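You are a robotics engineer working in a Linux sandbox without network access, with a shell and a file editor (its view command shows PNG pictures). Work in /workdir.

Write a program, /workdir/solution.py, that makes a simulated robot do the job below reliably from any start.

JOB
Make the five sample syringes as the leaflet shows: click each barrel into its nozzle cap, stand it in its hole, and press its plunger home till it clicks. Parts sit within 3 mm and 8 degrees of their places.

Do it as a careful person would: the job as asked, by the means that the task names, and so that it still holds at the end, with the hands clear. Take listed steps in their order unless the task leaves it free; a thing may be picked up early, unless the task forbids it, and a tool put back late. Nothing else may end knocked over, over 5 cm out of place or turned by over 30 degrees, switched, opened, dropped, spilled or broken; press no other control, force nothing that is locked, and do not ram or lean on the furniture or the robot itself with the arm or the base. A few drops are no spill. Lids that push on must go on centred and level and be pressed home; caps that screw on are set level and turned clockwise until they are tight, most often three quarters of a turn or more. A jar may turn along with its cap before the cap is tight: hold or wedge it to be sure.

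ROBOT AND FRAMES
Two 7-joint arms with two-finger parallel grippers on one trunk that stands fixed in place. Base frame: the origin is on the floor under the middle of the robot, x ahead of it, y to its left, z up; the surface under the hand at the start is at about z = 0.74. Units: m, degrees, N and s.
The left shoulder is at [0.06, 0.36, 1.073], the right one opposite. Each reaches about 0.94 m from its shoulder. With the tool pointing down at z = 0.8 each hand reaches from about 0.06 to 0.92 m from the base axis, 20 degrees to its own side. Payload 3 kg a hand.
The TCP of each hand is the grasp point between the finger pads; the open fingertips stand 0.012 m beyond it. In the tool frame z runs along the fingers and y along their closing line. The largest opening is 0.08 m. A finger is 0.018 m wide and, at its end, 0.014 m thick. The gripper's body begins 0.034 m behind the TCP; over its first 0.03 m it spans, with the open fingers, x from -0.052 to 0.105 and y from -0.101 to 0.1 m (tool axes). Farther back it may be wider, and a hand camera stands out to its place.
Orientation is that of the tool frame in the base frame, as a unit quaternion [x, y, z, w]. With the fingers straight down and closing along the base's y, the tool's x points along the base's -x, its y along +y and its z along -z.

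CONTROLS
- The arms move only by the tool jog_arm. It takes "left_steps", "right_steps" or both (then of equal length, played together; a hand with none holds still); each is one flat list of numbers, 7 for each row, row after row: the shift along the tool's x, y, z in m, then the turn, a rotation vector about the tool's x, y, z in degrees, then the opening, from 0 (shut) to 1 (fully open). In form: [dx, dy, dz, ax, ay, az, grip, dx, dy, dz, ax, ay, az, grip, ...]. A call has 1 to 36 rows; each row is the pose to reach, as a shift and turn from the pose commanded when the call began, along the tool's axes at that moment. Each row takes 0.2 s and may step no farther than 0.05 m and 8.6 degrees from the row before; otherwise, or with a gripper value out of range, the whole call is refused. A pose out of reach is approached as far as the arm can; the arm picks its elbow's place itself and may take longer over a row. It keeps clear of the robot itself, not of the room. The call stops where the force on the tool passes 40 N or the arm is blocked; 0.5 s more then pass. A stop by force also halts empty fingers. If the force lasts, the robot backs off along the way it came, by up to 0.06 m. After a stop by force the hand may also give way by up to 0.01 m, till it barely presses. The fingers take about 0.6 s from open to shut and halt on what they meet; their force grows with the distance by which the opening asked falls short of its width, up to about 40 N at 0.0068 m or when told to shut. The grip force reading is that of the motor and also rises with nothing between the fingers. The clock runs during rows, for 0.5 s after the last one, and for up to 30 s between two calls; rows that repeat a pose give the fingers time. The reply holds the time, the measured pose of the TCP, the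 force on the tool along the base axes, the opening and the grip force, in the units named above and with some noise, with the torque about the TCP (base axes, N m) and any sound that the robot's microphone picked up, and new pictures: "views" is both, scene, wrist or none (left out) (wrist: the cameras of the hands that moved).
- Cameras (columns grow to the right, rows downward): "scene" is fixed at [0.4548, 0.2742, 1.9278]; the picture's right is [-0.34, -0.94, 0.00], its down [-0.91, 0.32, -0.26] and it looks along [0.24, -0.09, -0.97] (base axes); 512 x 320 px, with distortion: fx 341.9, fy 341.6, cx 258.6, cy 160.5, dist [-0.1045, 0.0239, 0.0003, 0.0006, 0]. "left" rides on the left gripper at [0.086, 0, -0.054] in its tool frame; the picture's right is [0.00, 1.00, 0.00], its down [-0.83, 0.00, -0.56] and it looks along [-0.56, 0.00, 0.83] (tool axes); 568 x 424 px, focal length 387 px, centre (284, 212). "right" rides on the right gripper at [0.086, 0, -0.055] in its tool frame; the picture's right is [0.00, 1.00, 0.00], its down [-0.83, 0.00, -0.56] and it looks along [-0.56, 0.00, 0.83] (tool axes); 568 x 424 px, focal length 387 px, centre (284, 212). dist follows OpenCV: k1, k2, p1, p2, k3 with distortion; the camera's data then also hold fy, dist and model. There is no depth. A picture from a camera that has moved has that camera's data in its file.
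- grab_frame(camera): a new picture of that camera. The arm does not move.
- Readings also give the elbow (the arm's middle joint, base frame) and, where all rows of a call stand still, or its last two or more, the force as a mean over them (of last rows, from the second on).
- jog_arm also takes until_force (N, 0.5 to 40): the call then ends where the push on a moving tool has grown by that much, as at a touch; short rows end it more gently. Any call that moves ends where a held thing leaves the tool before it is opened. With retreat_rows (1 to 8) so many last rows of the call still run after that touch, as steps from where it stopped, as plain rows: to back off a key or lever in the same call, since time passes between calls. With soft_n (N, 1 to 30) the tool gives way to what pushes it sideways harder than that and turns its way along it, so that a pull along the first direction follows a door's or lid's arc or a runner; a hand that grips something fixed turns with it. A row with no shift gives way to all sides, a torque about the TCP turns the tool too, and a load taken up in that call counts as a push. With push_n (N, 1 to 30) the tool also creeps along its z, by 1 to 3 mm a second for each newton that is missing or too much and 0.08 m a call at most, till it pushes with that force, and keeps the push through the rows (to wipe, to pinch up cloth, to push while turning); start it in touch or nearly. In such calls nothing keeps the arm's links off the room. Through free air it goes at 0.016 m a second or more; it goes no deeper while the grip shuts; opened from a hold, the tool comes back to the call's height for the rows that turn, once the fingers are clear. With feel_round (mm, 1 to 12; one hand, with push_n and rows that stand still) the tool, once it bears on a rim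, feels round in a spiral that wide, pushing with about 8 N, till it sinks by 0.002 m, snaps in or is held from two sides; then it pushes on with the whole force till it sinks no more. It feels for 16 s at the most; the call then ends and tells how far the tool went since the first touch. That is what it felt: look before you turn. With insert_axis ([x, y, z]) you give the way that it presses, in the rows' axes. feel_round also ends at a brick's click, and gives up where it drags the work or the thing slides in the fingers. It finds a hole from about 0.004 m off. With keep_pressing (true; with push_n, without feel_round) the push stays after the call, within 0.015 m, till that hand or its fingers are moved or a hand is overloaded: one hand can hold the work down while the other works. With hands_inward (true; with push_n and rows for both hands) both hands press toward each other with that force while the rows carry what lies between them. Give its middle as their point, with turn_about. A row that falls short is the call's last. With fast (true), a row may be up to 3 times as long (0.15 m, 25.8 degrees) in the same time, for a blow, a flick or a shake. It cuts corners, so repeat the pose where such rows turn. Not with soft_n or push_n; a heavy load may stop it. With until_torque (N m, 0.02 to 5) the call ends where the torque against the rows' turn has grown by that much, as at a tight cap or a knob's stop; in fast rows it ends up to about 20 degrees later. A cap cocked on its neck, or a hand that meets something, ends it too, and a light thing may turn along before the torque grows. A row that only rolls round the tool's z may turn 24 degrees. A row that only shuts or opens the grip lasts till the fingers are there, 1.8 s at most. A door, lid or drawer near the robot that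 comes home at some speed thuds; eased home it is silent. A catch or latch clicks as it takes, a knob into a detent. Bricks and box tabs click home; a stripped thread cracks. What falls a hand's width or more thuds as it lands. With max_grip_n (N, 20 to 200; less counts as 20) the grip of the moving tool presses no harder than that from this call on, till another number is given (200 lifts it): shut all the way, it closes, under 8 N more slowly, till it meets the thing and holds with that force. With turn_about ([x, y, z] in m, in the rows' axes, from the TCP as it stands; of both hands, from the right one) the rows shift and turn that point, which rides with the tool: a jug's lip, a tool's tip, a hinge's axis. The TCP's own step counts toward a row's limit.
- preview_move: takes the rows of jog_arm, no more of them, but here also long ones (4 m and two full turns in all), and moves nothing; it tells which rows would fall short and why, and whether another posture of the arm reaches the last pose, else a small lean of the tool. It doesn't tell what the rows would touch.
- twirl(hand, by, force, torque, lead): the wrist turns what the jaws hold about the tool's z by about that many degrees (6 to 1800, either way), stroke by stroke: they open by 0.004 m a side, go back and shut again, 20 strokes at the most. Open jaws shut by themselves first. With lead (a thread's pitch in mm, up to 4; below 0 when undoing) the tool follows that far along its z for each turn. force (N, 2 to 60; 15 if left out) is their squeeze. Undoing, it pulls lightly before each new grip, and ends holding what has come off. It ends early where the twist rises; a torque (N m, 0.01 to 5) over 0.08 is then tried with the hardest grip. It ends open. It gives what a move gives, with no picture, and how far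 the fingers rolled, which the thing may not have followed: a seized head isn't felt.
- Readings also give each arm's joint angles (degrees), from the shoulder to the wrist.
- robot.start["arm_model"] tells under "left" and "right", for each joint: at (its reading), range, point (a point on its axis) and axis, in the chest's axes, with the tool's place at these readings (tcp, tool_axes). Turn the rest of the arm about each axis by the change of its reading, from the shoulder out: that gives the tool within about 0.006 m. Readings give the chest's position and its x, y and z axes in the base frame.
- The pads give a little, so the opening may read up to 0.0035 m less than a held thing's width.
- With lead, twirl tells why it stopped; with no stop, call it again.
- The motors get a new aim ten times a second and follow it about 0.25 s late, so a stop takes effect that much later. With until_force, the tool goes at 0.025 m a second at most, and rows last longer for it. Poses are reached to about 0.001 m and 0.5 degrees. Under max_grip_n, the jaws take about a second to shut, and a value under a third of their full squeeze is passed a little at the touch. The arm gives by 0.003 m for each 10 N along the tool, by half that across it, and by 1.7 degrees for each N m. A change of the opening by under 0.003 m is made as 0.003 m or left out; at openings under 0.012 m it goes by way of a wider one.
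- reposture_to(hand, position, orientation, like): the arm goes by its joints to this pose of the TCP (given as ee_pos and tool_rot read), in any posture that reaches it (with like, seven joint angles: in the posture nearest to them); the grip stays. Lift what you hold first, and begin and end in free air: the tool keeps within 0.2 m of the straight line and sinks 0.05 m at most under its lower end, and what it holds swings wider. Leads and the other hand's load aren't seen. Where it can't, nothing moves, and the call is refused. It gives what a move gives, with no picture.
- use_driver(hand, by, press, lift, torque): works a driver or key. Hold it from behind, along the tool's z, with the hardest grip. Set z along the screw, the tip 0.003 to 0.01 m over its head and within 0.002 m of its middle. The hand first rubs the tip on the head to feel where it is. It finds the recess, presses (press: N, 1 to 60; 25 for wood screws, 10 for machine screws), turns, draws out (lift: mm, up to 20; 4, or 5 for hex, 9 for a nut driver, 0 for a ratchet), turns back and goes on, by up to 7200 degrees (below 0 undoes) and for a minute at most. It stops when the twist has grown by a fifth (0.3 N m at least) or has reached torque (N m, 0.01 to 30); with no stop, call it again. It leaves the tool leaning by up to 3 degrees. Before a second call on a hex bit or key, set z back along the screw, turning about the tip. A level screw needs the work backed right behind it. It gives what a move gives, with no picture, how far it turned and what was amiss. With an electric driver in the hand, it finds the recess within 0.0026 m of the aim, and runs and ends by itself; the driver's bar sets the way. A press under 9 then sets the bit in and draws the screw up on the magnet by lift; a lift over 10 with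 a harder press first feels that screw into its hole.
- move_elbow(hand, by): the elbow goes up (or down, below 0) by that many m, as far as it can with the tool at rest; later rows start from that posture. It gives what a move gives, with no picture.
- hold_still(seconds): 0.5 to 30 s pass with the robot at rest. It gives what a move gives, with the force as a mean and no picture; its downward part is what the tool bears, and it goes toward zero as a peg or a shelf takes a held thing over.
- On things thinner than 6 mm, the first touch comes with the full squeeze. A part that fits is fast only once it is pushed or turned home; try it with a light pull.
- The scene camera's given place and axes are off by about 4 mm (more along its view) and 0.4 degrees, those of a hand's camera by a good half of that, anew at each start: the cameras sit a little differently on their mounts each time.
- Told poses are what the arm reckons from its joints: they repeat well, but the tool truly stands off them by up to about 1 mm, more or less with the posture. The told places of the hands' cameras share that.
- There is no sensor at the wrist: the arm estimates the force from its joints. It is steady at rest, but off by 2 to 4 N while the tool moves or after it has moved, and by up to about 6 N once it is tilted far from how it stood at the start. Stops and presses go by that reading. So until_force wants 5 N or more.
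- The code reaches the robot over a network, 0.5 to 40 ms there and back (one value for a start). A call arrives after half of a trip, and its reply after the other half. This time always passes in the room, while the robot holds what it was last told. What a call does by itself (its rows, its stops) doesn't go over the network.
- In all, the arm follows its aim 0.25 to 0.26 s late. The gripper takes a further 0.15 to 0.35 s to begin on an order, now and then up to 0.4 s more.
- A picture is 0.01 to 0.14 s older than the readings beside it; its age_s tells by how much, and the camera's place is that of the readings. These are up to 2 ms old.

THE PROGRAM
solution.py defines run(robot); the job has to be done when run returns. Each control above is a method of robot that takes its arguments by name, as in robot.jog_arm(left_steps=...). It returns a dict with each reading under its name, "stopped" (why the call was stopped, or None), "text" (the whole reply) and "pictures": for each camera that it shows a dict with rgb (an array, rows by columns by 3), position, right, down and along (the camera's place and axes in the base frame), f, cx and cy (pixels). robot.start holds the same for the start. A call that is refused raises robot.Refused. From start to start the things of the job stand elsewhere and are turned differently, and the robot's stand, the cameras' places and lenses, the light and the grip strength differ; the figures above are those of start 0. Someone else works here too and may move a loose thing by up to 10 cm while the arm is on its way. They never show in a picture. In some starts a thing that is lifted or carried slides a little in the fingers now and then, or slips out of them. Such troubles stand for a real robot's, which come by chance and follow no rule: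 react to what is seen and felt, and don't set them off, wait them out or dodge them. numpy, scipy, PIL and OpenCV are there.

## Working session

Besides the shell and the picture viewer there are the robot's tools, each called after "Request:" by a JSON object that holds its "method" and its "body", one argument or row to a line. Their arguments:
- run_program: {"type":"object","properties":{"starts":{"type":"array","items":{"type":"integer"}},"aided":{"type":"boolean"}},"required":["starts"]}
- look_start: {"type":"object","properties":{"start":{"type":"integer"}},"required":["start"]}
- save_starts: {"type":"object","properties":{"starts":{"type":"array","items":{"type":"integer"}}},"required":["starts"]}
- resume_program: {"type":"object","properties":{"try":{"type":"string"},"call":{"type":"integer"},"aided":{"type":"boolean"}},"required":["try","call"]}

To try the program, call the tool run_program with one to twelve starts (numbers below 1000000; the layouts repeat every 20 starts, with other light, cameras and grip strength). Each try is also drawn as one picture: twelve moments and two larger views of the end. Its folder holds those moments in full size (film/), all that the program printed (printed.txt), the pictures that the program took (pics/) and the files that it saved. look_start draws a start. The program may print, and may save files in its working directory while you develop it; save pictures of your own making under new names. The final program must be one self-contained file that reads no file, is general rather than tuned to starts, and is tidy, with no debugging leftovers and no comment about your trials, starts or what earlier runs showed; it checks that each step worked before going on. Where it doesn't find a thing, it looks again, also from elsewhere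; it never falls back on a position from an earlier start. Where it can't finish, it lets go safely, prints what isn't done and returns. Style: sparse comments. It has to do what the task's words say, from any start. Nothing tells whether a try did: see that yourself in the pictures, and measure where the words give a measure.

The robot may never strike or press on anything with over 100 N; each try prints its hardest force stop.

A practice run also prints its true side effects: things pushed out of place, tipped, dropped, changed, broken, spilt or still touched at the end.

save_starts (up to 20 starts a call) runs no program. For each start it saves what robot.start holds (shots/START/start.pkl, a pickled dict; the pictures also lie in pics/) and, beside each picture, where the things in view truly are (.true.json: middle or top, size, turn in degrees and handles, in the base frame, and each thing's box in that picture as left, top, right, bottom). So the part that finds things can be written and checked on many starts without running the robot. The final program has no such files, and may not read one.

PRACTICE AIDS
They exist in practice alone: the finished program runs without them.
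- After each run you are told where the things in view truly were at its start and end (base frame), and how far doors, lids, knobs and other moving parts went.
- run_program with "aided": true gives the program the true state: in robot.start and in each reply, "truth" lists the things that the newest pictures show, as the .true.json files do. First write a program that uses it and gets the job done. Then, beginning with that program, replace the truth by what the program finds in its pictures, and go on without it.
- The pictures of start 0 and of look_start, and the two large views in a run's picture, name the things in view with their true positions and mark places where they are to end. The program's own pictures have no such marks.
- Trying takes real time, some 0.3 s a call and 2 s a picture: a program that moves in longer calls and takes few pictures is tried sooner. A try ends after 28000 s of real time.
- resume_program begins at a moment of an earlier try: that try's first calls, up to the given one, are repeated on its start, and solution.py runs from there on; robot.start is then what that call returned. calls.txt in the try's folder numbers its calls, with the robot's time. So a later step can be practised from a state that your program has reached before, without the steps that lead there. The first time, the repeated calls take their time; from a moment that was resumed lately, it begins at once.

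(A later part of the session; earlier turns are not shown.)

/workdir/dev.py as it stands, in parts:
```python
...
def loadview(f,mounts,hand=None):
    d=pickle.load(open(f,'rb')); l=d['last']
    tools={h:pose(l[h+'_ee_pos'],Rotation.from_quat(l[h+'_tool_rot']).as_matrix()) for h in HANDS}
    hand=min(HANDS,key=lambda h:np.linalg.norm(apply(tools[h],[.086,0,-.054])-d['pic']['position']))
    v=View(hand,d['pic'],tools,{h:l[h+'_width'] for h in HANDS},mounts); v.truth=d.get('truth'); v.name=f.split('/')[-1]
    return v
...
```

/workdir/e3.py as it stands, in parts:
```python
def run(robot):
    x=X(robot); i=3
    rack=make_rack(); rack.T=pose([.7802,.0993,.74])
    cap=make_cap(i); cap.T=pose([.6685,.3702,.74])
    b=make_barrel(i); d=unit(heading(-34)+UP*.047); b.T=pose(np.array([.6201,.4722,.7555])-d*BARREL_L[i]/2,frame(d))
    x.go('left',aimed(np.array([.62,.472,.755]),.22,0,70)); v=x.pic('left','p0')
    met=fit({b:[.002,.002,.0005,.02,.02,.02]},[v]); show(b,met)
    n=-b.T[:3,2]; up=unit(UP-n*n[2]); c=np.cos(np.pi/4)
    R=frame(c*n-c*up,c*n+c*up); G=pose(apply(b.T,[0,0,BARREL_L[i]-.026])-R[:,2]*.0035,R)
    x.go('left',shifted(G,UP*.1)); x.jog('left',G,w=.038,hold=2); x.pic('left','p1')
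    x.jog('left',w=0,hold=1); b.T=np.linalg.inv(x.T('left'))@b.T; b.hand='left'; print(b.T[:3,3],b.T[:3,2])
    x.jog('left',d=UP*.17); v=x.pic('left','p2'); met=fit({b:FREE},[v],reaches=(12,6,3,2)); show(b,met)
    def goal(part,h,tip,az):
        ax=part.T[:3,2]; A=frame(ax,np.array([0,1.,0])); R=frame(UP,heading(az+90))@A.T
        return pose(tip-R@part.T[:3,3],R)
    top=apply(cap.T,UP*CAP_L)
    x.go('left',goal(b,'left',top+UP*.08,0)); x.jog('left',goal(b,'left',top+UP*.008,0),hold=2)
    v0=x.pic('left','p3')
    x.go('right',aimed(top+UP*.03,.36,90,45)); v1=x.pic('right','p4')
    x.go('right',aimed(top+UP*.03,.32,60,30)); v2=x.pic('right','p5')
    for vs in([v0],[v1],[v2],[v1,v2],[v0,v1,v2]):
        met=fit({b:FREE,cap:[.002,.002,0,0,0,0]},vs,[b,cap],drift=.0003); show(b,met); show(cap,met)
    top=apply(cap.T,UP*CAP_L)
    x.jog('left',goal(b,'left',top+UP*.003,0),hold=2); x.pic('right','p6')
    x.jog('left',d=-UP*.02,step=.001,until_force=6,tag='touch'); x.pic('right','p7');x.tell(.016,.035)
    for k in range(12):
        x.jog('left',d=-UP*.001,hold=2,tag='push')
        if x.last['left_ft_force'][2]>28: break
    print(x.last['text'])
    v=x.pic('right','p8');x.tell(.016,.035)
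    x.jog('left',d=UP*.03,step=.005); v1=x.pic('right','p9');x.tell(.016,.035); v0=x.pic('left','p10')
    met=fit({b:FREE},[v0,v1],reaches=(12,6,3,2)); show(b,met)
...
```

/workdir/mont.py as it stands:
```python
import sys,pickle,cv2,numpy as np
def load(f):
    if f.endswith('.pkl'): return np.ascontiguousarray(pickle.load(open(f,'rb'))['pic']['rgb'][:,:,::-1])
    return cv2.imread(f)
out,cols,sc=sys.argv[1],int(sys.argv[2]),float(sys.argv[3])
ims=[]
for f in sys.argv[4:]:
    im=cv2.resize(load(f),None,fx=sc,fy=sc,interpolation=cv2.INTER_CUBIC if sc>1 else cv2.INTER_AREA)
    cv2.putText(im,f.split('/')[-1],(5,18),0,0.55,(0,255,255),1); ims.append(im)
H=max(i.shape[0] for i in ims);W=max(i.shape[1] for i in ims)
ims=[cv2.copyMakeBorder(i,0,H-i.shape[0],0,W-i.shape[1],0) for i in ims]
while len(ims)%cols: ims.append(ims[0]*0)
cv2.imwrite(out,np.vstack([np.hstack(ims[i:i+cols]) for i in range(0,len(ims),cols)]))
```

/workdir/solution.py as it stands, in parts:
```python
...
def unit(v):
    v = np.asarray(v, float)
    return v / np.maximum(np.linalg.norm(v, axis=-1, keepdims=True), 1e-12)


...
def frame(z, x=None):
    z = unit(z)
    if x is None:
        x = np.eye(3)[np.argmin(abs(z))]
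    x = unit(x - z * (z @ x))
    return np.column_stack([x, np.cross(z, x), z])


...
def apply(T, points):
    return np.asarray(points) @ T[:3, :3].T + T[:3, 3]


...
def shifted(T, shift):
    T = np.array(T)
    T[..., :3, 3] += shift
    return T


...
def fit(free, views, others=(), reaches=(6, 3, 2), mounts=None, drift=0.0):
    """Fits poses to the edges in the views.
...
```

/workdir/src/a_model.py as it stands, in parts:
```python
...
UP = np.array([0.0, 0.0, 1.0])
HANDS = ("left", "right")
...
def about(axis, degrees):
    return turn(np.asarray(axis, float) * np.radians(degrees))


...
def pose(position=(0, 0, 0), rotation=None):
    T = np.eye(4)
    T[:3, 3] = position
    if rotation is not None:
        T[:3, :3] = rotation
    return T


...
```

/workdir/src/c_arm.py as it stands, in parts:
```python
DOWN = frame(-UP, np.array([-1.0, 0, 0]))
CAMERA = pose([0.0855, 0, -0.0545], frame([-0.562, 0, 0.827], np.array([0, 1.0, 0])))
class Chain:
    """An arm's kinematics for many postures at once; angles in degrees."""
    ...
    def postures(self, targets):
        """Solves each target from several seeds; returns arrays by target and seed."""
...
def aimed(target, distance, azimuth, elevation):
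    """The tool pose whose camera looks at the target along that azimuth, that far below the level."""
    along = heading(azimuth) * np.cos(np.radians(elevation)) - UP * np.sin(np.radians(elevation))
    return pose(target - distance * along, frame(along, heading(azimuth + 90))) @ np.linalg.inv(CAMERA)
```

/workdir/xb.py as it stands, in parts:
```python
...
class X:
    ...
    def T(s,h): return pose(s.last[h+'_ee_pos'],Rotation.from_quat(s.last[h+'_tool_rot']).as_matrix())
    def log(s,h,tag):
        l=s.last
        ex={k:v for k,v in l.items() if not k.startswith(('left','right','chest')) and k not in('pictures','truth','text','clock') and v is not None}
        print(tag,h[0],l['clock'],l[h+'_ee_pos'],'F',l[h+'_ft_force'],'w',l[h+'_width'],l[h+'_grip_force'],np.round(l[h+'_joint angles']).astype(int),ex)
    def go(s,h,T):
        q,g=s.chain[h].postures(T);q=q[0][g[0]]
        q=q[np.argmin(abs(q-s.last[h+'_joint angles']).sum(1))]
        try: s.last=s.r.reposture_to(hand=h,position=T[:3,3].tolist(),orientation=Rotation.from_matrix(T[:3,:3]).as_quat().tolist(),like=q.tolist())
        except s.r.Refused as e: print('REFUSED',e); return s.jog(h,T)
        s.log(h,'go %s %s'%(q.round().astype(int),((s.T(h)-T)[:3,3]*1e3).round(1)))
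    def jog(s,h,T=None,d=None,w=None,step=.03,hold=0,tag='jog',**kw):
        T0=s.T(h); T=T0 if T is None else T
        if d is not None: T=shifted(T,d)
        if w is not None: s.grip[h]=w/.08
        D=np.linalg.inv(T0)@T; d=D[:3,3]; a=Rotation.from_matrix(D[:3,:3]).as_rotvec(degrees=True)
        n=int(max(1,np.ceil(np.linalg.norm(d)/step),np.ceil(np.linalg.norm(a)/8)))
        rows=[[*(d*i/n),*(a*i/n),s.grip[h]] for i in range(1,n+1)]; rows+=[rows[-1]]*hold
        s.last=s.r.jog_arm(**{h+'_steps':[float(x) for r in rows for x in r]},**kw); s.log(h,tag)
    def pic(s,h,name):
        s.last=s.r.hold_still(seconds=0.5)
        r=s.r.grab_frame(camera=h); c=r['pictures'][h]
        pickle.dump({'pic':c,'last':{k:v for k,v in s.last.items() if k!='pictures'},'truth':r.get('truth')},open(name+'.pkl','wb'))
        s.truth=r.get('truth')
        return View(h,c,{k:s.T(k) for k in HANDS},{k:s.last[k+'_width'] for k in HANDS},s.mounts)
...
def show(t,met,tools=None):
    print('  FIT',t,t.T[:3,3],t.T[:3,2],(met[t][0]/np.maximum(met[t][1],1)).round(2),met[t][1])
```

```bash
cd /workdir; cat > t1.py <<'E'
from dev import *
st=pickle.load(open('shots/0/start.pkl','rb'))
ch={h:Chain(st['arm_model'][h],pose(st['chest position'])) for h in HANDS}
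def marg(h,Ts):
    q,g=ch[h].postures(np.array(Ts)); r=ch[h].range
    m=np.minimum(q-r[:,0],r[:,1]-q).min(2); m[~g]=0
    return m.max(1).astype(int)
azs=range(-180,180,20)
print(list(azs))
for tilt in (45,35):
  for p in [(.668,.37,.84),(.55,.3,.82),(.85,.4,.82),(.78,.26,.83),(.73,.06,.83),(.73,-.157,.88),(.78,-.11,.88),(.55,-.1,.83),(.88,.04,.84)]:
    t0=time.time()
    print(tilt,p,marg('left',[pose(p,about(UP,a)@about([0,1,0],-tilt)@DOWN) for a in azs]),round(time.time()-t0,2))
print('observer',list(range(0,140,10)))
for p in [(.668,.37,.79),(.85,.4,.79),(.78,.26,.82),(.73,-.157,.82)]:
  for d in(.3,.4,.5):
    print(p,d,*[marg('right',[aimed(np.array(p),d,a,el) for a in range(0,140,10)]) for el in(20,35,50)])
E
python3 t1.py
```

```text
[-180, -160, -140, -120, -100, -80, -60, -40, -20, 0, 20, 40, 60, 80, 100, 120, 140, 160]
45 (0.668, 0.37, 0.84) [29 41 46 53 59 63 56 52 36 10 17 24 20 11  5  0  8 17] 0.01
45 (0.55, 0.3, 0.82) [34 43 52 55 47 39 35 34  9  0 16 21 24 15  8  9 17 24] 0.01
45 (0.85, 0.4, 0.82) [ 0  0  0  0  0 27 39 44 45 28 27 34 21 13  0  0  0  0] 0.01
45 (0.78, 0.26, 0.83) [ 0  0  0 24 41 49 54 53 36 13 25 37 13  7  0  0  0  0] 0.01
45 (0.73, 0.06, 0.83) [ 0  0  0 37 47 52 54 38 13 23 39 14  8  0  0  0  0  0] 0.01
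45 (0.73, -0.157, 0.88) [ 0  0  0  0 30 40 42 36 42 40 30  0  0  0  0  0  0  0] 0.01
45 (0.78, -0.11, 0.88) [ 0  0  0  0  0 35 39 39 39 38 31  0  0  0  0  0  0  0] 0.01
45 (0.55, -0.1, 0.83) [26 41 50 56 61 56 38 16 14 34 14  6  0  0  0  0  0  0] 0.01
45 (0.88, 0.04, 0.84) [ 0  0  0  0  0  0 25 29 29 29 24  0  0  0  0  0  0  0] 0.01
35 (0.668, 0.37, 0.84) [29 43 54 58 63 61 55 52 41 30 18 31 15 10  6  0  9 18] 0.01
35 (0.55, 0.3, 0.82) [34 44 53 50 44 38 35 36 20 12  6 25 20 12  8  8 16 23] 0.01
35 (0.85, 0.4, 0.82) [ 0  0  0  0  0 31 40 44 45 39 41 42 31 18  0  0  0  0] 0.01
35 (0.78, 0.26, 0.83) [ 0  0  0 35 45 51 54 50 36 31 38 35 18 11  0  0  0  0] 0.01
35 (0.73, 0.06, 0.83) [ 0  0 29 41 48 53 53 38 31 40 41 19 12  0  0  0  0  0] 0.01
35 (0.73, -0.157, 0.88) [ 0  0  0  0 28 39 42 43 42 40 32  0  0  0  0  0  0  0] 0.01
35 (0.78, -0.11, 0.88) [ 0  0  0  0  0 33 38 39 39 37 29  0  0  0  0  0  0  0] 0.01
35 (0.55, -0.1, 0.83) [40 47 53 58 61 50 33 20 30 43 40  9  4  0  6 17 23 32] 0.01
35 (0.88, 0.04, 0.84) [ 0  0  0  0  0  0 20 28 29 27  0  0  0  0  0  0  0  0] 0.01
observer [0, 10, 20, 30, 40, 50, 60, 70, 80, 90, 100, 110, 120, 130]
(0.668, 0.37, 0.79) 0.3 [33 43 47 52 43 38 42 50 52 46 34  0  0  0] [ 0 37 46 51 53 54 53 51 46 37  0  0  0  0] [0 0 0 0 0 0 0 0 0 0 0 0 0 0]
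(0.668, 0.37, 0.79) 0.4 [31 38 52 41 40 32 38 49 61 60 48  0  0  0] [36 55 64 69 67 65 67 70 65 57 38  0  0  0] [ 0  0  0 38 46 49 47 38  0  0  0  0  0  0]
(0.668, 0.37, 0.79) 0.5 [21 21 25 33 41 27 39 47 58 70 56  0  0  0] [41 49 60 65 58 55 58 64 75 69 51  0  0  0] [ 0  0 45 59 65 67 65 59 46  0  0  0  0  0]
(0.85, 0.4, 0.79) 0.3 [0 0 0 0 0 0 0 0 0 0 0 0 0 0] [0 0 0 0 0 0 0 0 0 0 0 0 0 0] [0 0 0 0 0 0 0 0 0 0 0 0 0 0]
(0.85, 0.4, 0.79) 0.4 [ 0 27 45 51 48 49 50 43  0  0  0  0  0  0] [ 0  0  0  0 27 21  0  0  0  0  0  0  0  0] [0 0 0 0 0 0 0 0 0 0 0 0 0 0]
(0.85, 0.4, 0.79) 0.5 [ 0 47 58 51 41 42 52 61 49  0  0  0  0  0] [ 0  0 51 61 65 64 60 45  0  0  0  0  0  0] [0 0 0 0 0 0 0 0 0 0 0 0 0 0]
(0.78, 0.26, 0.82) 0.3 [46 51 54 45 40 44 52 55 49 37  0  0  0  0] [34 47 53 55 56 56 53 48 38  0  0  0  0  0] [0 0 0 0 0 0 0 0 0 0 0 0 0 0]
(0.78, 0.26, 0.82) 0.4 [38 48 46 42 34 40 51 63 63 51  0  0  0  0] [56 66 71 71 69 70 72 67 58 35  0  0  0  0] [ 0  0 20 39 43 40 27  0  0  0  0  0  0  0]
(0.78, 0.26, 0.82) 0.5 [25 29 38 40 31 39 46 57 73 59  0  0  0  0] [50 62 67 60 58 60 66 77 71 48  0  0  0  0] [ 0 32 52 59 62 60 53 37  0  0  0  0  0  0]
(0.73, -0.157, 0.82) 0.3 [15 16 29 35 35 39 46 55 66 65 56 43  0  0] [37 35 34 36 40 45 51 59 67 71 64 56 46  0] [57 56 56 57 58 61 65 69 74 73 69 65 60 55]
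(0.73, -0.157, 0.82) 0.4 [17 15 21 17 21 29 39 52 67 65 50  0  0  0] [26 22 22 25 30 37 46 57 69 73 63 39  0  0] [50 49 48 50 52 56 62 69 76 77 70 58 38  0]
(0.73, -0.157, 0.82) 0.5 [ 0  0  0  0  9 22 37 54 73 60  0  0  0  0] [19 15 14 17 24 34 45 59 74 72 43  0  0  0] [48 46 45 47 51 56 63 72 83 70 52  0  0  0]
```

```bash
cd /workdir; python3 - <<'E'
s=open('e3.py').read()
s=s.replace("    n=-b.T[:3,2]; up=","""    n=-b.T[:3,2]; up=unit(UP-n*n[2]); R=frame(-up,n); G=pose(apply(b.T,[0,0,.06])-R[:,2]*.0035,R)
    x.go('left',shifted(G,UP*.1)); x.jog('left',G,w=.038,hold=2); x.jog('left',w=0,hold=1)
    rel=np.linalg.inv(x.T('left'))@b.T
    x.jog('left',d=UP*.04); G2=pose([.59,.48,G[2,3]],about(UP,-56)@R); x.jog('left',shifted(G2,UP*.04)); x.pic('left','q0'); x.jog('left',G2,step=.01,hold=1); x.jog('left',w=.04,hold=1)
    b.T=x.T('left')@rel; x.jog('left',d=UP*.08); v=x.pic('left','q1'); print(b.T[:3,3],b.T[:3,2])
    met=fit({b:[.004,.004,.0005,.04,.04,.04]},[v],reaches=(12,6,3,2)); show(b,met)
    n=-b.T[:3,2]; up=""")
s=s.replace("UP*.08,0)","UP*.08,-35)").replace("UP*.008,0)","UP*.008,-35)").replace("UP*.003,0)","UP*.003,-35)").replace(".36,90,45",".36,20,30").replace(".32,60,30",".32,70,30")
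s=s.replace("-50)","-40)")
open('e3.py','w').write(s)
s=open('xb.py').read()
s=s.replace("('left','right','chest')","('left','right','chest','stopped in','stops')")
open('xb.py','w').write(s)
E
cat src/*.py xb.py e3.py > solution.py
```

```text
(no output)
```

Request:
{"method": "run_program", "body": {
  "starts": [0],
  "aided": true
}}

```text
start 0: the program crashed; ended at 96 s after 84 calls; force stops 0; side effects: plunger is still touched; picture: runs/006_start0/film.png
truly, at the start (base frame, m): nozzle cap middle [0.841, 0.318, 0.753], turned -96.0 degrees; nozzle cap middle [0.879, 0.041, 0.753], turned 27.0 degrees; nozzle cap middle [0.592, 0.132, 0.753], turned 88.0 degrees; nozzle cap middle [0.668, 0.371, 0.753], turned 27.0 degrees; nozzle cap middle [0.71, -0.102, 0.753], turned -105.0 degrees; five millilitre barrel middle [0.716, 0.069, 0.749], turned -3.0 degrees; plunger middle [0.715, -0.141, 0.779], turned -133.0 degrees; ten millilitre barrel middle [0.653, 0.678, 0.751], turned 54.0 degrees; plunger middle [0.812, -0.274, 0.8], turned -108.0 degrees; twenty millilitre barrel middle [0.865, 0.469, 0.753], turned -158.0 degrees; plunger middle [0.606, -0.224, 0.795], turned 99.0 degrees; thirty millilitre barrel middle [0.62, 0.473, 0.755], turned -124.0 degrees; plunger middle [0.793, -0.363, 0.799], turned -126.0 degrees; sixty millilitre barrel middle [0.672, 0.616, 0.757], turned -114.0 degrees; plunger middle [0.724, -0.016, 0.808], turned 155.0 degrees; barrel holder middle [0.73, 0.435, 0.758], turned -90.0 degrees
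truly, at the end (base frame, m): nozzle cap middle [0.879, 0.041, 0.753], turned 27.0 degrees; nozzle cap middle [0.78, 0.046, 0.757], turned 22.0 degrees; nozzle cap middle [0.71, -0.102, 0.753], turned -105.0 degrees; five millilitre barrel middle [0.716, 0.069, 0.749], turned -3.0 degrees; plunger middle [0.715, -0.141, 0.779], turned -133.0 degrees; ten millilitre barrel middle [0.653, 0.678, 0.751], turned 54.0 degrees; plunger middle [0.812, -0.274, 0.8], turned -108.0 degrees; twenty millilitre barrel middle [0.865, 0.469, 0.753], turned -158.0 degrees; plunger middle [0.606, -0.224, 0.795], turned 99.0 degrees; thirty millilitre barrel middle [0.78, 0.046, 0.817], turned -130.0 degrees; plunger middle [0.792, -0.363, 0.989], turned -126.0 degrees; sixty millilitre barrel middle [0.672, 0.616, 0.757], turned -114.0 degrees; plunger middle [0.724, -0.016, 0.808], turned 155.0 degrees; plunger holder middle [0.846, -0.171, 0.757], turned -108.0 degrees; barrel holder middle [0.73, 0.435, 0.758], turned -90.0 degrees; cap holder middle [0.65, 0.1, 0.749], turned -90.0 degrees
ow 20 (left hand): the force on the tool changed by as much as was asked; the commanded pose now lies on the row's line, as far along as the tool got"}
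   TRUE nozzle cap [0.781, 0.046, 0.788] 0 [0.775, 0.801] [0.016, 0.016, 0.026]
   TRUE thirty millilitre barrel [0.78, 0.046, 0.848] 0 [0.789, 0.907] [0.035, 0.035, 0.118]
tip [0.781  0.0455 0.7895]
jog l 81.4 [0.7782, 0.049, 0.885] F [-0.5, 0.7, 0.3] w 0.0417 0.1 [ 18  46  12  90  65   3 -81] {}
jog l 82.7 [0.7241, 0.0929, 0.9564] F [0.1, 0.0, -1.0] w 0.0417 0.0 [ 12  28  17 108  70   4 -86] {}
   TRUE nozzle cap [0.78, 0.046, 0.757] 0 [0.744, 0.77] [0.016, 0.016, 0.026]
   TRUE thirty millilitre barrel [0.78, 0.046, 0.817] 0 [0.758, 0.876] [0.035, 0.035, 0.118]
go [  0  -8   1 132   0  57   1] [-0.3  0.2  0.2] l 86.6 [0.5497, 0.3502, 1.0502] F [-0.1, -1.1, -1.8] w 0.0417 0.1 [  1  -9   0 132   0  56   1] {}
go [ 3 40 -5 78  3 62 -2] [ 0.3 -1.1  0.3] r 88.2 [0.7932, -0.3647, 0.9463] F [-0.3, 1.3, 1.7] w 0.0801 0.0 [ 3 40 -4 78  4 62 -2] {}
jog r 89.8 [0.7922, -0.3635, 0.8457] F [0.0, -1.2, 2.4] w 0.042 0.0 [ 3 48 -4 79  4 53 -2] {}
jog r 92.7 [0.7923, -0.363, 0.8458] F [0.0, -1.0, 2.7] w 0.0202 40.2 [ 3 48 -4 79  4 53 -2] {}
[-0.001  -0.0002  0.1058] [ 0.004 -0.004 -1.   ]
jog r 94.6 [0.7918, -0.363, 1.0354] F [0.5, 0.5, 1.4] w 0.0202 39.7 [ 3 36 -4 71  2 73 -2] {}
   TRUE plunger [0.792, -0.363, 0.989] 0 [0.93, 1.049] [0.032, 0.032, 0.119]
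  FIT 30 ml plunger [-0.0005 -0.0002  0.1062] [ 0.0011 -0.0094 -1.    ] [0.82] [44.]
Traceback (most recent call last):
  File "solution.py", line 523, in run
    x.go('right',goal(p,'right',hole+UP*.1,20))
    ~~~~^^^^^^^^^^^^^^^^^^^^^^^^^^^^^^^^^^^^^^^
  File "solution.py", line 445, in go
    q=q[np.argmin(abs(q-s.last[h+'_joint angles']).sum(1))]
        ~~~~~~~~~^^^^^^^^^^^^^^^^^^^^^^^^^^^^^^^^^^^^^^^^^
ValueError: attempt to get argmin of an empty sequence
```

```bash
cd /workdir/runs/006_start0; cat printed.txt | cut -c1-300 | grep -v '^right_\|^chest'
```

```text
go [ -6  24  -5 112  -1  58 -10] [-0.2  0.5 -0.3] l 1.6 [0.6141, 0.4725, 0.8876] F [1.0, -0.1, -2.5] w 0.0801 0.0 [ -6  24  -5 112  -1  58 -10] {}
  FIT 30 ml barrel [0.5705 0.5051 0.7529] [ 0.8304 -0.555   0.0502] [0.95] [275.]
go [ -7  22  -4 124   7  32 -51] [ 0.  -0.3 -0.3] l 4.3 [0.6202, 0.4716, 0.8591] F [-2.4, 0.6, -0.9] w 0.0801 0.1 [ -8  22  -3 124   6  32 -50] {}
jog l 6.0 [0.6199, 0.4727, 0.7595] F [-1.8, 0.0, -0.3] w 0.0375 0.0 [ -9  35  -2 122   8  21 -52] {}
jog l 7.3 [0.6199, 0.4727, 0.7595] F [-1.8, 0.1, -0.4] w 0.0244 40.2 [ -9  35  -2 122   8  21 -52] {}
jog l 8.2 [0.62, 0.4724, 0.7993] F [-1.8, -2.5, -0.8] w 0.0244 39.8 [ -9  30  -2 123   7  25 -51] {}
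jog l 10.3 [0.5905, 0.4801, 0.7994] F [-2.4, 0.3, -1.4] w 0.0244 40.2 [ -24   27   10  127   -4   27 -101] {}
jog l 13.0 [0.5894, 0.4799, 0.7596] F [-2.3, -0.4, -1.9] w 0.0244 39.7 [ -22   33    8  126   -4   22 -102] {}
jog l 14.3 [0.5894, 0.4799, 0.7596] F [-2.2, -0.5, -1.9] w 0.0403 0.0 [ -22   33    8  126   -4   22 -102] {}
jog l 15.4 [0.5897, 0.4802, 0.8393] F [0.3, -0.7, -3.7] w 0.0403 0.0 [ -24   22   10  128   -2   30 -102] {}
[0.5888 0.539  0.7531] [ 0.0021 -0.9988  0.0481]
  FIT 30 ml barrel [0.5896 0.5384 0.7542] [ 0.0022 -0.9993  0.0362] [0.78] [405.]
go [  0  22   1 126 -59  53 -42] [0.1 0.4 0.3] l 18.6 [0.5899, 0.4445, 0.8603] F [-2.7, 1.6, -1.5] w 0.0403 0.0 [  1  22   0 126 -59  52 -43] {}
jog l 20.3 [0.5898, 0.4437, 0.7601] F [-1.4, 3.2, -0.3] w 0.0375 0.1 [  2  36  -2 120 -65  47 -33] {}
jog l 22.6 [0.5897, 0.4436, 0.7599] F [-1.4, 2.6, 0.1] w 0.0246 40.2 [  2  36  -2 120 -65  48 -33] {}
[0.065  0.0001 0.0692] [-0.7021 -0.0004 -0.7121]
jog l 24.3 [0.5895, 0.445, 0.9299] F [-2.8, 2.5, -1.0] w 0.0246 39.8 [  1  13   0 127 -55  57 -50] {}
  FIT 30 ml barrel [0.0631 0.0002 0.0681] [-0.6984 -0.0008 -0.7157] [0.9] [159.]
go [  -3   14    1  126   87   25 -115] [-0.2  0.3  0.2] l 29.4 [0.6663, 0.3718, 0.939] F [0.1, -1.2, -0.8] w 0.0246 40.2 [  -4   14    3  126   86   24 -115] {}
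jog l 30.9 [0.6669, 0.3708, 0.8665] F [-1.4, -0.1, 1.3] w 0.0246 40.4 [  -5   24    4  123  100   24 -130] {}
go [ 57  38   4  85 -30  40  60] [-0.1  0.6  0.2] r 33.9 [0.4701, 0.2986, 0.9643] F [0.7, -1.5, 1.5] w 0.0801 0.0 [ 57  38   4  85 -30  40  60] {}
go [ 41  40   5  86  15  31 -37] [-0.1 -0.   0.1] r 37.9 [0.6081, 0.2044, 0.9442] F [0.5, 0.7, 1.0] w 0.0801 0.0 [ 41  40   5  86  15  31 -37] {}
  FIT 30 ml barrel [ 0.064  -0.0009  0.0693] [-0.6965  0.0001 -0.7175] [0.97] [157.]
  FIT 30 ml cap [0.6682 0.3703 0.74  ] [-0. -0.  1.] [0.92] [26.]
  FIT 30 ml barrel [ 0.0639 -0.0022  0.0689] [-0.7     0.0069 -0.7141] [0.39] [149.]
  FIT 30 ml cap [0.6689 0.3704 0.74  ] [ 0. -0.  1.] [0.94] [36.]
  FIT 30 ml barrel [0.0639 0.0007 0.0708] [-0.6999 -0.0122 -0.7141] [0.78] [169.]
  FIT 30 ml cap [0.6692 0.3708 0.74  ] [ 0. -0.  1.] [0.97] [38.]
  FIT 30 ml barrel [0.064  0.0004 0.0711] [-0.6984 -0.0049 -0.7157] [0.41 0.79] [145. 169.]
  FIT 30 ml cap [0.6691 0.3706 0.74  ] [ 0. -0.  1.] [0.94 0.97] [36. 38.]
  FIT 30 ml barrel [ 0.0638 -0.0006  0.0706] [-0.6982 -0.0003 -0.7159] [0.96 0.42 0.79] [159. 145. 171.]
  FIT 30 ml cap [0.6686 0.3705 0.74  ] [ 0. -0.  1.] [0.92 0.92 0.97] [26. 37. 38.]
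jog l 40.2 [0.6658, 0.3725, 0.8643] F [-0.9, -3.5, 0.9] w 0.0246 40.2 [  -5   24    4  123   99   24 -129] {}
touch l 43.7 [0.666, 0.373, 0.8577] F [-1.9, -3.6, 1.0] w 0.0246 40.3 [  -5   25    4  123  100   24 -130] {'stopped': "stopped in row 10 (left hand): the force on the tool changed by as much as was asked; the commanded pose now lies on the row's line, as far along as the tool got"}
   TRUE nozzle cap [0.668, 0.37, 0.755] 1 [0.741, 0.768] [0.016, 0.016, 0.026]
   TRUE thirty millilitre barrel [0.668, 0.37, 0.821] 1 [0.762, 0.88] [0.035, 0.035, 0.118]
push l 45.8 [0.6662, 0.3729, 0.8568] F [-2.0, -3.4, 2.0] w 0.0246 39.7 [  -5   25    4  122  100   24 -130] {}
push l 46.9 [0.666, 0.373, 0.8562] F [-1.7, -3.4, 3.6] w 0.0246 40.5 [  -5   25    4  122  100   24 -131] {}
push l 48.0 [0.6659, 0.373, 0.856] F [-1.6, -3.5, 5.2] w 0.0246 39.9 [  -5   25    4  122  100   24 -131] {}
push l 49.1 [0.666, 0.3732, 0.8557] F [-1.9, -3.3, 6.9] w 0.0246 40.1 [  -5   25    4  122  101   24 -131] {}
push l 50.2 [0.6661, 0.3734, 0.8551] F [-1.9, -3.5, 8.7] w 0.0246 40.4 [  -5   25    3  122  101   24 -131] {}
push l 51.3 [0.6662, 0.3731, 0.8548] F [-2.2, -3.4, 9.4] w 0.0246 40.5 [  -5   25    4  122  101   24 -131] {}
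push l 52.4 [0.6666, 0.3733, 0.8543] F [-2.3, -3.4, 10.9] w 0.0246 40.4 [  -5   25    3  122  101   24 -131] {}
push l 53.5 [0.6664, 0.3734, 0.854] F [-1.4, -3.4, 11.3] w 0.0246 39.5 [  -6   25    3  122  101   25 -131] {}
push l 54.6 [0.6659, 0.3737, 0.8534] F [-0.9, -3.0, 12.7] w 0.0246 40.3 [  -6   26    3  122  102   25 -132] {}
push l 55.8 [0.666, 0.3731, 0.8498] F [-0.8, -2.6, 6.8] w 0.0246 39.9 [  -6   26    3  122  102   25 -133] {'heard': 'snap'}
push l 56.9 [0.6662, 0.3734, 0.8495] F [-0.8, -2.7, 8.5] w 0.0246 40.3 [  -6   26    3  122  102   25 -133] {}
push l 58.0 [0.6661, 0.373, 0.8494] F [-1.4, -2.1, 10.6] w 0.0246 40.2 [  -5   26    3  122  102   24 -133] {}
clock: 58.0
left_ee_pos: [0.6661, 0.373, 0.8494]
left_tool_rot: [0.277, 0.883, -0.114, 0.361]
left_ft_force: [-1.4, -2.1, 10.6]
left_mean force: [-1.33, -2.04, 10.65]
left_wrist_torque: [0.54, 0.19, 0.16]
left_width: 0.0246
left_grip_force: 40.2
left_joint angles: [-5.4, 26.0, 3.4, 122.0, 102.3, 24.5, -132.9]
left_elbow: [0.272, 0.3749, 1.321]
left joints allow a turn about the tool's z of: [70.0, -250.0]
   TRUE nozzle cap [0.669, 0.37, 0.753] 0 [0.739, 0.766] [0.016, 0.016, 0.026]
   TRUE thirty millilitre barrel [0.669, 0.37, 0.812] 0 [0.753, 0.872] [0.035, 0.035, 0.118]
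jog l 60.9 [0.6656, 0.3727, 0.8754] F [-0.4, -1.1, -1.5] w 0.0246 40.3 [  -5   22    3  124   98   24 -128] {}
   TRUE nozzle cap [0.668, 0.37, 0.778] 0 [0.765, 0.791] [0.016, 0.016, 0.026]
   TRUE thirty millilitre barrel [0.668, 0.37, 0.838] 0 [0.779, 0.898] [0.035, 0.035, 0.118]
  FIT 30 ml barrel [ 0.0634 -0.0008  0.0712] [-0.6968 -0.0005 -0.7173] [0.92 0.7 ] [183. 169.]
jog l 64.1 [0.6652, 0.3729, 0.9561] F [-2.6, 0.1, -2.3] w 0.0246 39.9 [  -4   12    2  127   84   25 -112] {}
go [  7 -16   1 140   0  57   7] [0.  0.3 0.1] r 66.5 [0.5, -0.2997, 1.0501] F [0.8, 0.0, 1.6] w 0.0801 0.0 [  7 -16   1 140   0  57   8] {}
go [ 25  37   2  94  58  10 -68] [ 0.3 -0.5 -0.3] l 68.4 [0.7779, 0.0481, 0.959] F [-3.1, -0.1, -0.1] w 0.0246 39.9 [ 25  37   2  94  58  10 -68] {}
jog l 69.7 [0.7772, 0.0493, 0.9214] F [-2.5, -1.1, 0.6] w 0.0246 40.1 [ 22  41   6  93  62   7 -74] {}
go [ 19  15   4 108   9  43 -33] [0.  0.2 0.6] r 71.4 [0.6654, -0.0914, 1.0368] F [-0.3, -1.3, 1.1] w 0.0801 0.0 [ 19  15   4 108   9  43 -33] {}
  FIT 30 ml barrel [ 0.064 -0.001  0.071] [-0.7002 -0.0015 -0.714 ] [0.74 0.71] [175. 139.]
jog l 74.6 [0.778, 0.0486, 0.9194] F [-1.0, -1.2, -0.9] w 0.0246 40.0 [ 21  41   7  92  63   6 -75] {}
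touch l 79.0 [0.7781, 0.0489, 0.8851] F [-0.5, 0.5, 0.2] w 0.0246 39.8 [ 18  46  12  90  65   3 -81] {'stopped': "stopped in row 20 (left hand): the force on the tool changed by as much as was asked; the commanded pose now lies on the row's line, as far along as the tool got"}
   TRUE nozzle cap [0.781, 0.046, 0.788] 0 [0.775, 0.801] [0.016, 0.016, 0.026]
   TRUE thirty millilitre barrel [0.78, 0.046, 0.848] 0 [0.789, 0.907] [0.035, 0.035, 0.118]
tip [0.781  0.0455 0.7895]
jog l 81.4 [0.7782, 0.049, 0.885] F [-0.5, 0.7, 0.3] w 0.0417 0.1 [ 18  46  12  90  65   3 -81] {}
jog l 82.7 [0.7241, 0.0929, 0.9564] F [0.1, 0.0, -1.0] w 0.0417 0.0 [ 12  28  17 108  70   4 -86] {}
   TRUE nozzle cap [0.78, 0.046, 0.757] 0 [0.744, 0.77] [0.016, 0.016, 0.026]
   TRUE thirty millilitre barrel [0.78, 0.046, 0.817] 0 [0.758, 0.876] [0.035, 0.035, 0.118]
go [  0  -8   1 132   0  57   1] [-0.3  0.2  0.2] l 86.6 [0.5497, 0.3502, 1.0502] F [-0.1, -1.1, -1.8] w 0.0417 0.1 [  1  -9   0 132   0  56   1] {}
go [ 3 40 -5 78  3 62 -2] [ 0.3 -1.1  0.3] r 88.2 [0.7932, -0.3647, 0.9463] F [-0.3, 1.3, 1.7] w 0.0801 0.0 [ 3 40 -4 78  4 62 -2] {}
jog r 89.8 [0.7922, -0.3635, 0.8457] F [0.0, -1.2, 2.4] w 0.042 0.0 [ 3 48 -4 79  4 53 -2] {}
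jog r 92.7 [0.7923, -0.363, 0.8458] F [0.0, -1.0, 2.7] w 0.0202 40.2 [ 3 48 -4 79  4 53 -2] {}
[-0.001  -0.0002  0.1058] [ 0.004 -0.004 -1.   ]
jog r 94.6 [0.7918, -0.363, 1.0354] F [0.5, 0.5, 1.4] w 0.0202 39.7 [ 3 36 -4 71  2 73 -2] {}
   TRUE plunger [0.792, -0.363, 0.989] 0 [0.93, 1.049] [0.032, 0.032, 0.119]
  FIT 30 ml plunger [-0.0005 -0.0002  0.1062] [ 0.0011 -0.0094 -1.    ] [0.82] [44.]
Traceback (most recent call last):
  File "solution.py", line 523, in run
    x.go('right',goal(p,'right',hole+UP*.1,20))
    ~~~~^^^^^^^^^^^^^^^^^^^^^^^^^^^^^^^^^^^^^^^
  File "solution.py", line 445, in go
    q=q[np.argmin(abs(q-s.last[h+'_joint angles']).sum(1))]
        ~~~~~~~~~^^^^^^^^^^^^^^^^^^^^^^^^^^^^^^^^^^^^^^^^^
ValueError: attempt to get argmin of an empty sequence
```

```bash
cd /workdir/runs/006_start0; python3 ../../mont.py ../../view/m2.png 3 1 p3.pkl p4.pkl p5.pkl p9.pkl p11.pkl p12.pkl p14.pkl p16.pkl q0.pkl
```

```text
(no output)
```

View /workdir/view/m2.png

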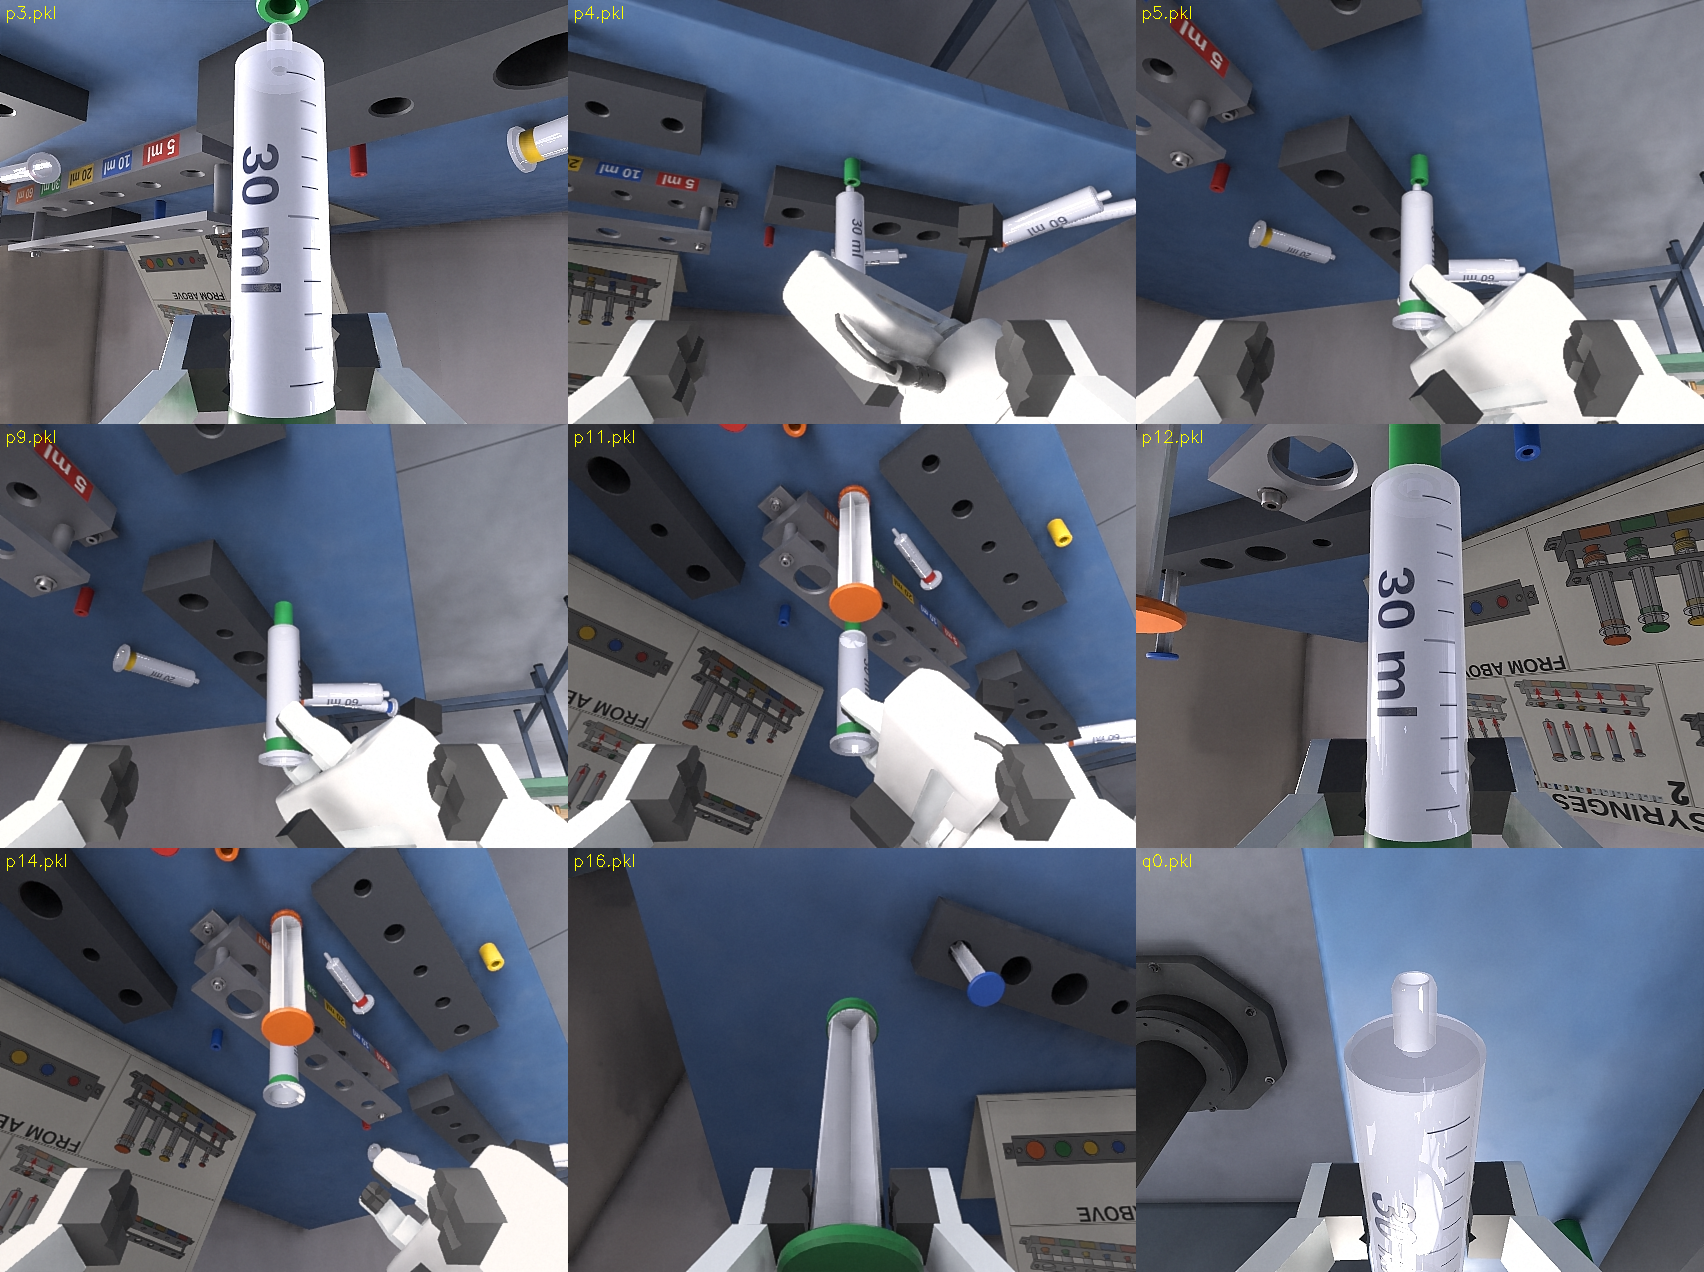

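```bash
cd /workdir; cat > t1.py <<'E'
from dev import *
mounts=pickle.load(open('mounts0.pkl','rb'))
for n in 'p0 q0 q1 p1 p2 p3 p10 p12 p4 p5 p11 p15 p16'.split():
    v=loadview(f'runs/006_start0/{n}.pkl',mounts)
    D=np.linalg.inv(v.tools[v.hand])@v.told
    r=v.rgb[340].astype(int).sum(1); g=np.diff(r)
    print(n,v.hand,(D[:3,3]*1e3).round(2),Rotation.from_matrix(CAMERA[:3,:3].T@D[:3,:3]).as_rotvec(degrees=True).round(2),210+g[210:250].argmax(),315+g[315:350].argmin(), (v.told[:3,3]-apply(v.tools[v.hand],[.085,0,-.055])).round(4), Rotation.from_matrix(v.told[:3,:3]@(v.tools[v.hand]@CAMERA)[:3,:3].T).as_rotvec(degrees=True).round(2))
E
python3 t1.py
```

```text
p0 left [ 85.79  -1.22 -53.84] [-0.11 -0.1  -0.  ] 247 328 [-0.001  -0.0012 -0.0009] [-0.1  -0.11 -0.04]
q0 left [ 84.29  -0.34 -54.08] [-0.03  0.04  0.17] 225 335 [-0.0003 -0.0008 -0.0009] [-0.03 -0.13 -0.11]
q1 left [ 84.27  -0.19 -53.99] [-0.1   0.07  0.02] 235 321 [-0.0002 -0.0008 -0.001 ] [-0.1  -0.07  0.03]
p1 left [ 84.32  -0.47 -54.79] [-0.06  0.04  0.06] 229 331 [-0.0005 -0.0004 -0.0006] [-0.06 -0.03 -0.06]
p2 left [ 84.36  -0.37 -55.12] [-0.03  0.01 -0.01] 229 332 [-0.0004 -0.0005 -0.0003] [-0.03 -0.02  0.01]
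p3 left [ 85.5   -1.31 -53.68] [-0.05 -0.06  0.  ] 229 332 [-0.0003 -0.0014 -0.0013] [-0.04 -0.04 -0.06]
p10 left [ 85.55  -1.25 -53.96] [-0.13  0.   -0.  ] 229 332 [-0.0004 -0.0012 -0.0011] [-0.08 -0.1   0.  ]
p12 left [ 85.49  -1.13 -53.75] [-0.04 -0.04  0.  ] 229 332 [-0.0003 -0.0012 -0.0012] [-0.03 -0.03 -0.04]
p4 right [ 85.     0.71 -54.82] [-0.1  -0.16  0.01] 248 340 [-0.0002  0.0007 -0.0002] [-0.03 -0.12 -0.14]
p5 right [ 85.04   0.22 -54.92] [ 0.02 -0.08  0.02] 240 335 [-0.0002  0.0001 -0.0001] [-0.03 -0.01 -0.08]
p11 right [ 85.29   0.23 -54.85] [-0.03 -0.13 -0.07] 219 319 [-0.0003 -0.     -0.0002] [-0.07 -0.12 -0.06]
p15 right [ 85.22   0.25 -55.06] [-0.07 -0.05  0.01] 246 315 [-0.0002  0.0002  0.0001] [-0.04 -0.07 -0.04]
p16 right [ 85.52   0.25 -55.06] [-0.07 -0.04  0.01] 248 319 [-0.0005  0.0002  0.0001] [-0.03 -0.07 -0.03]
```

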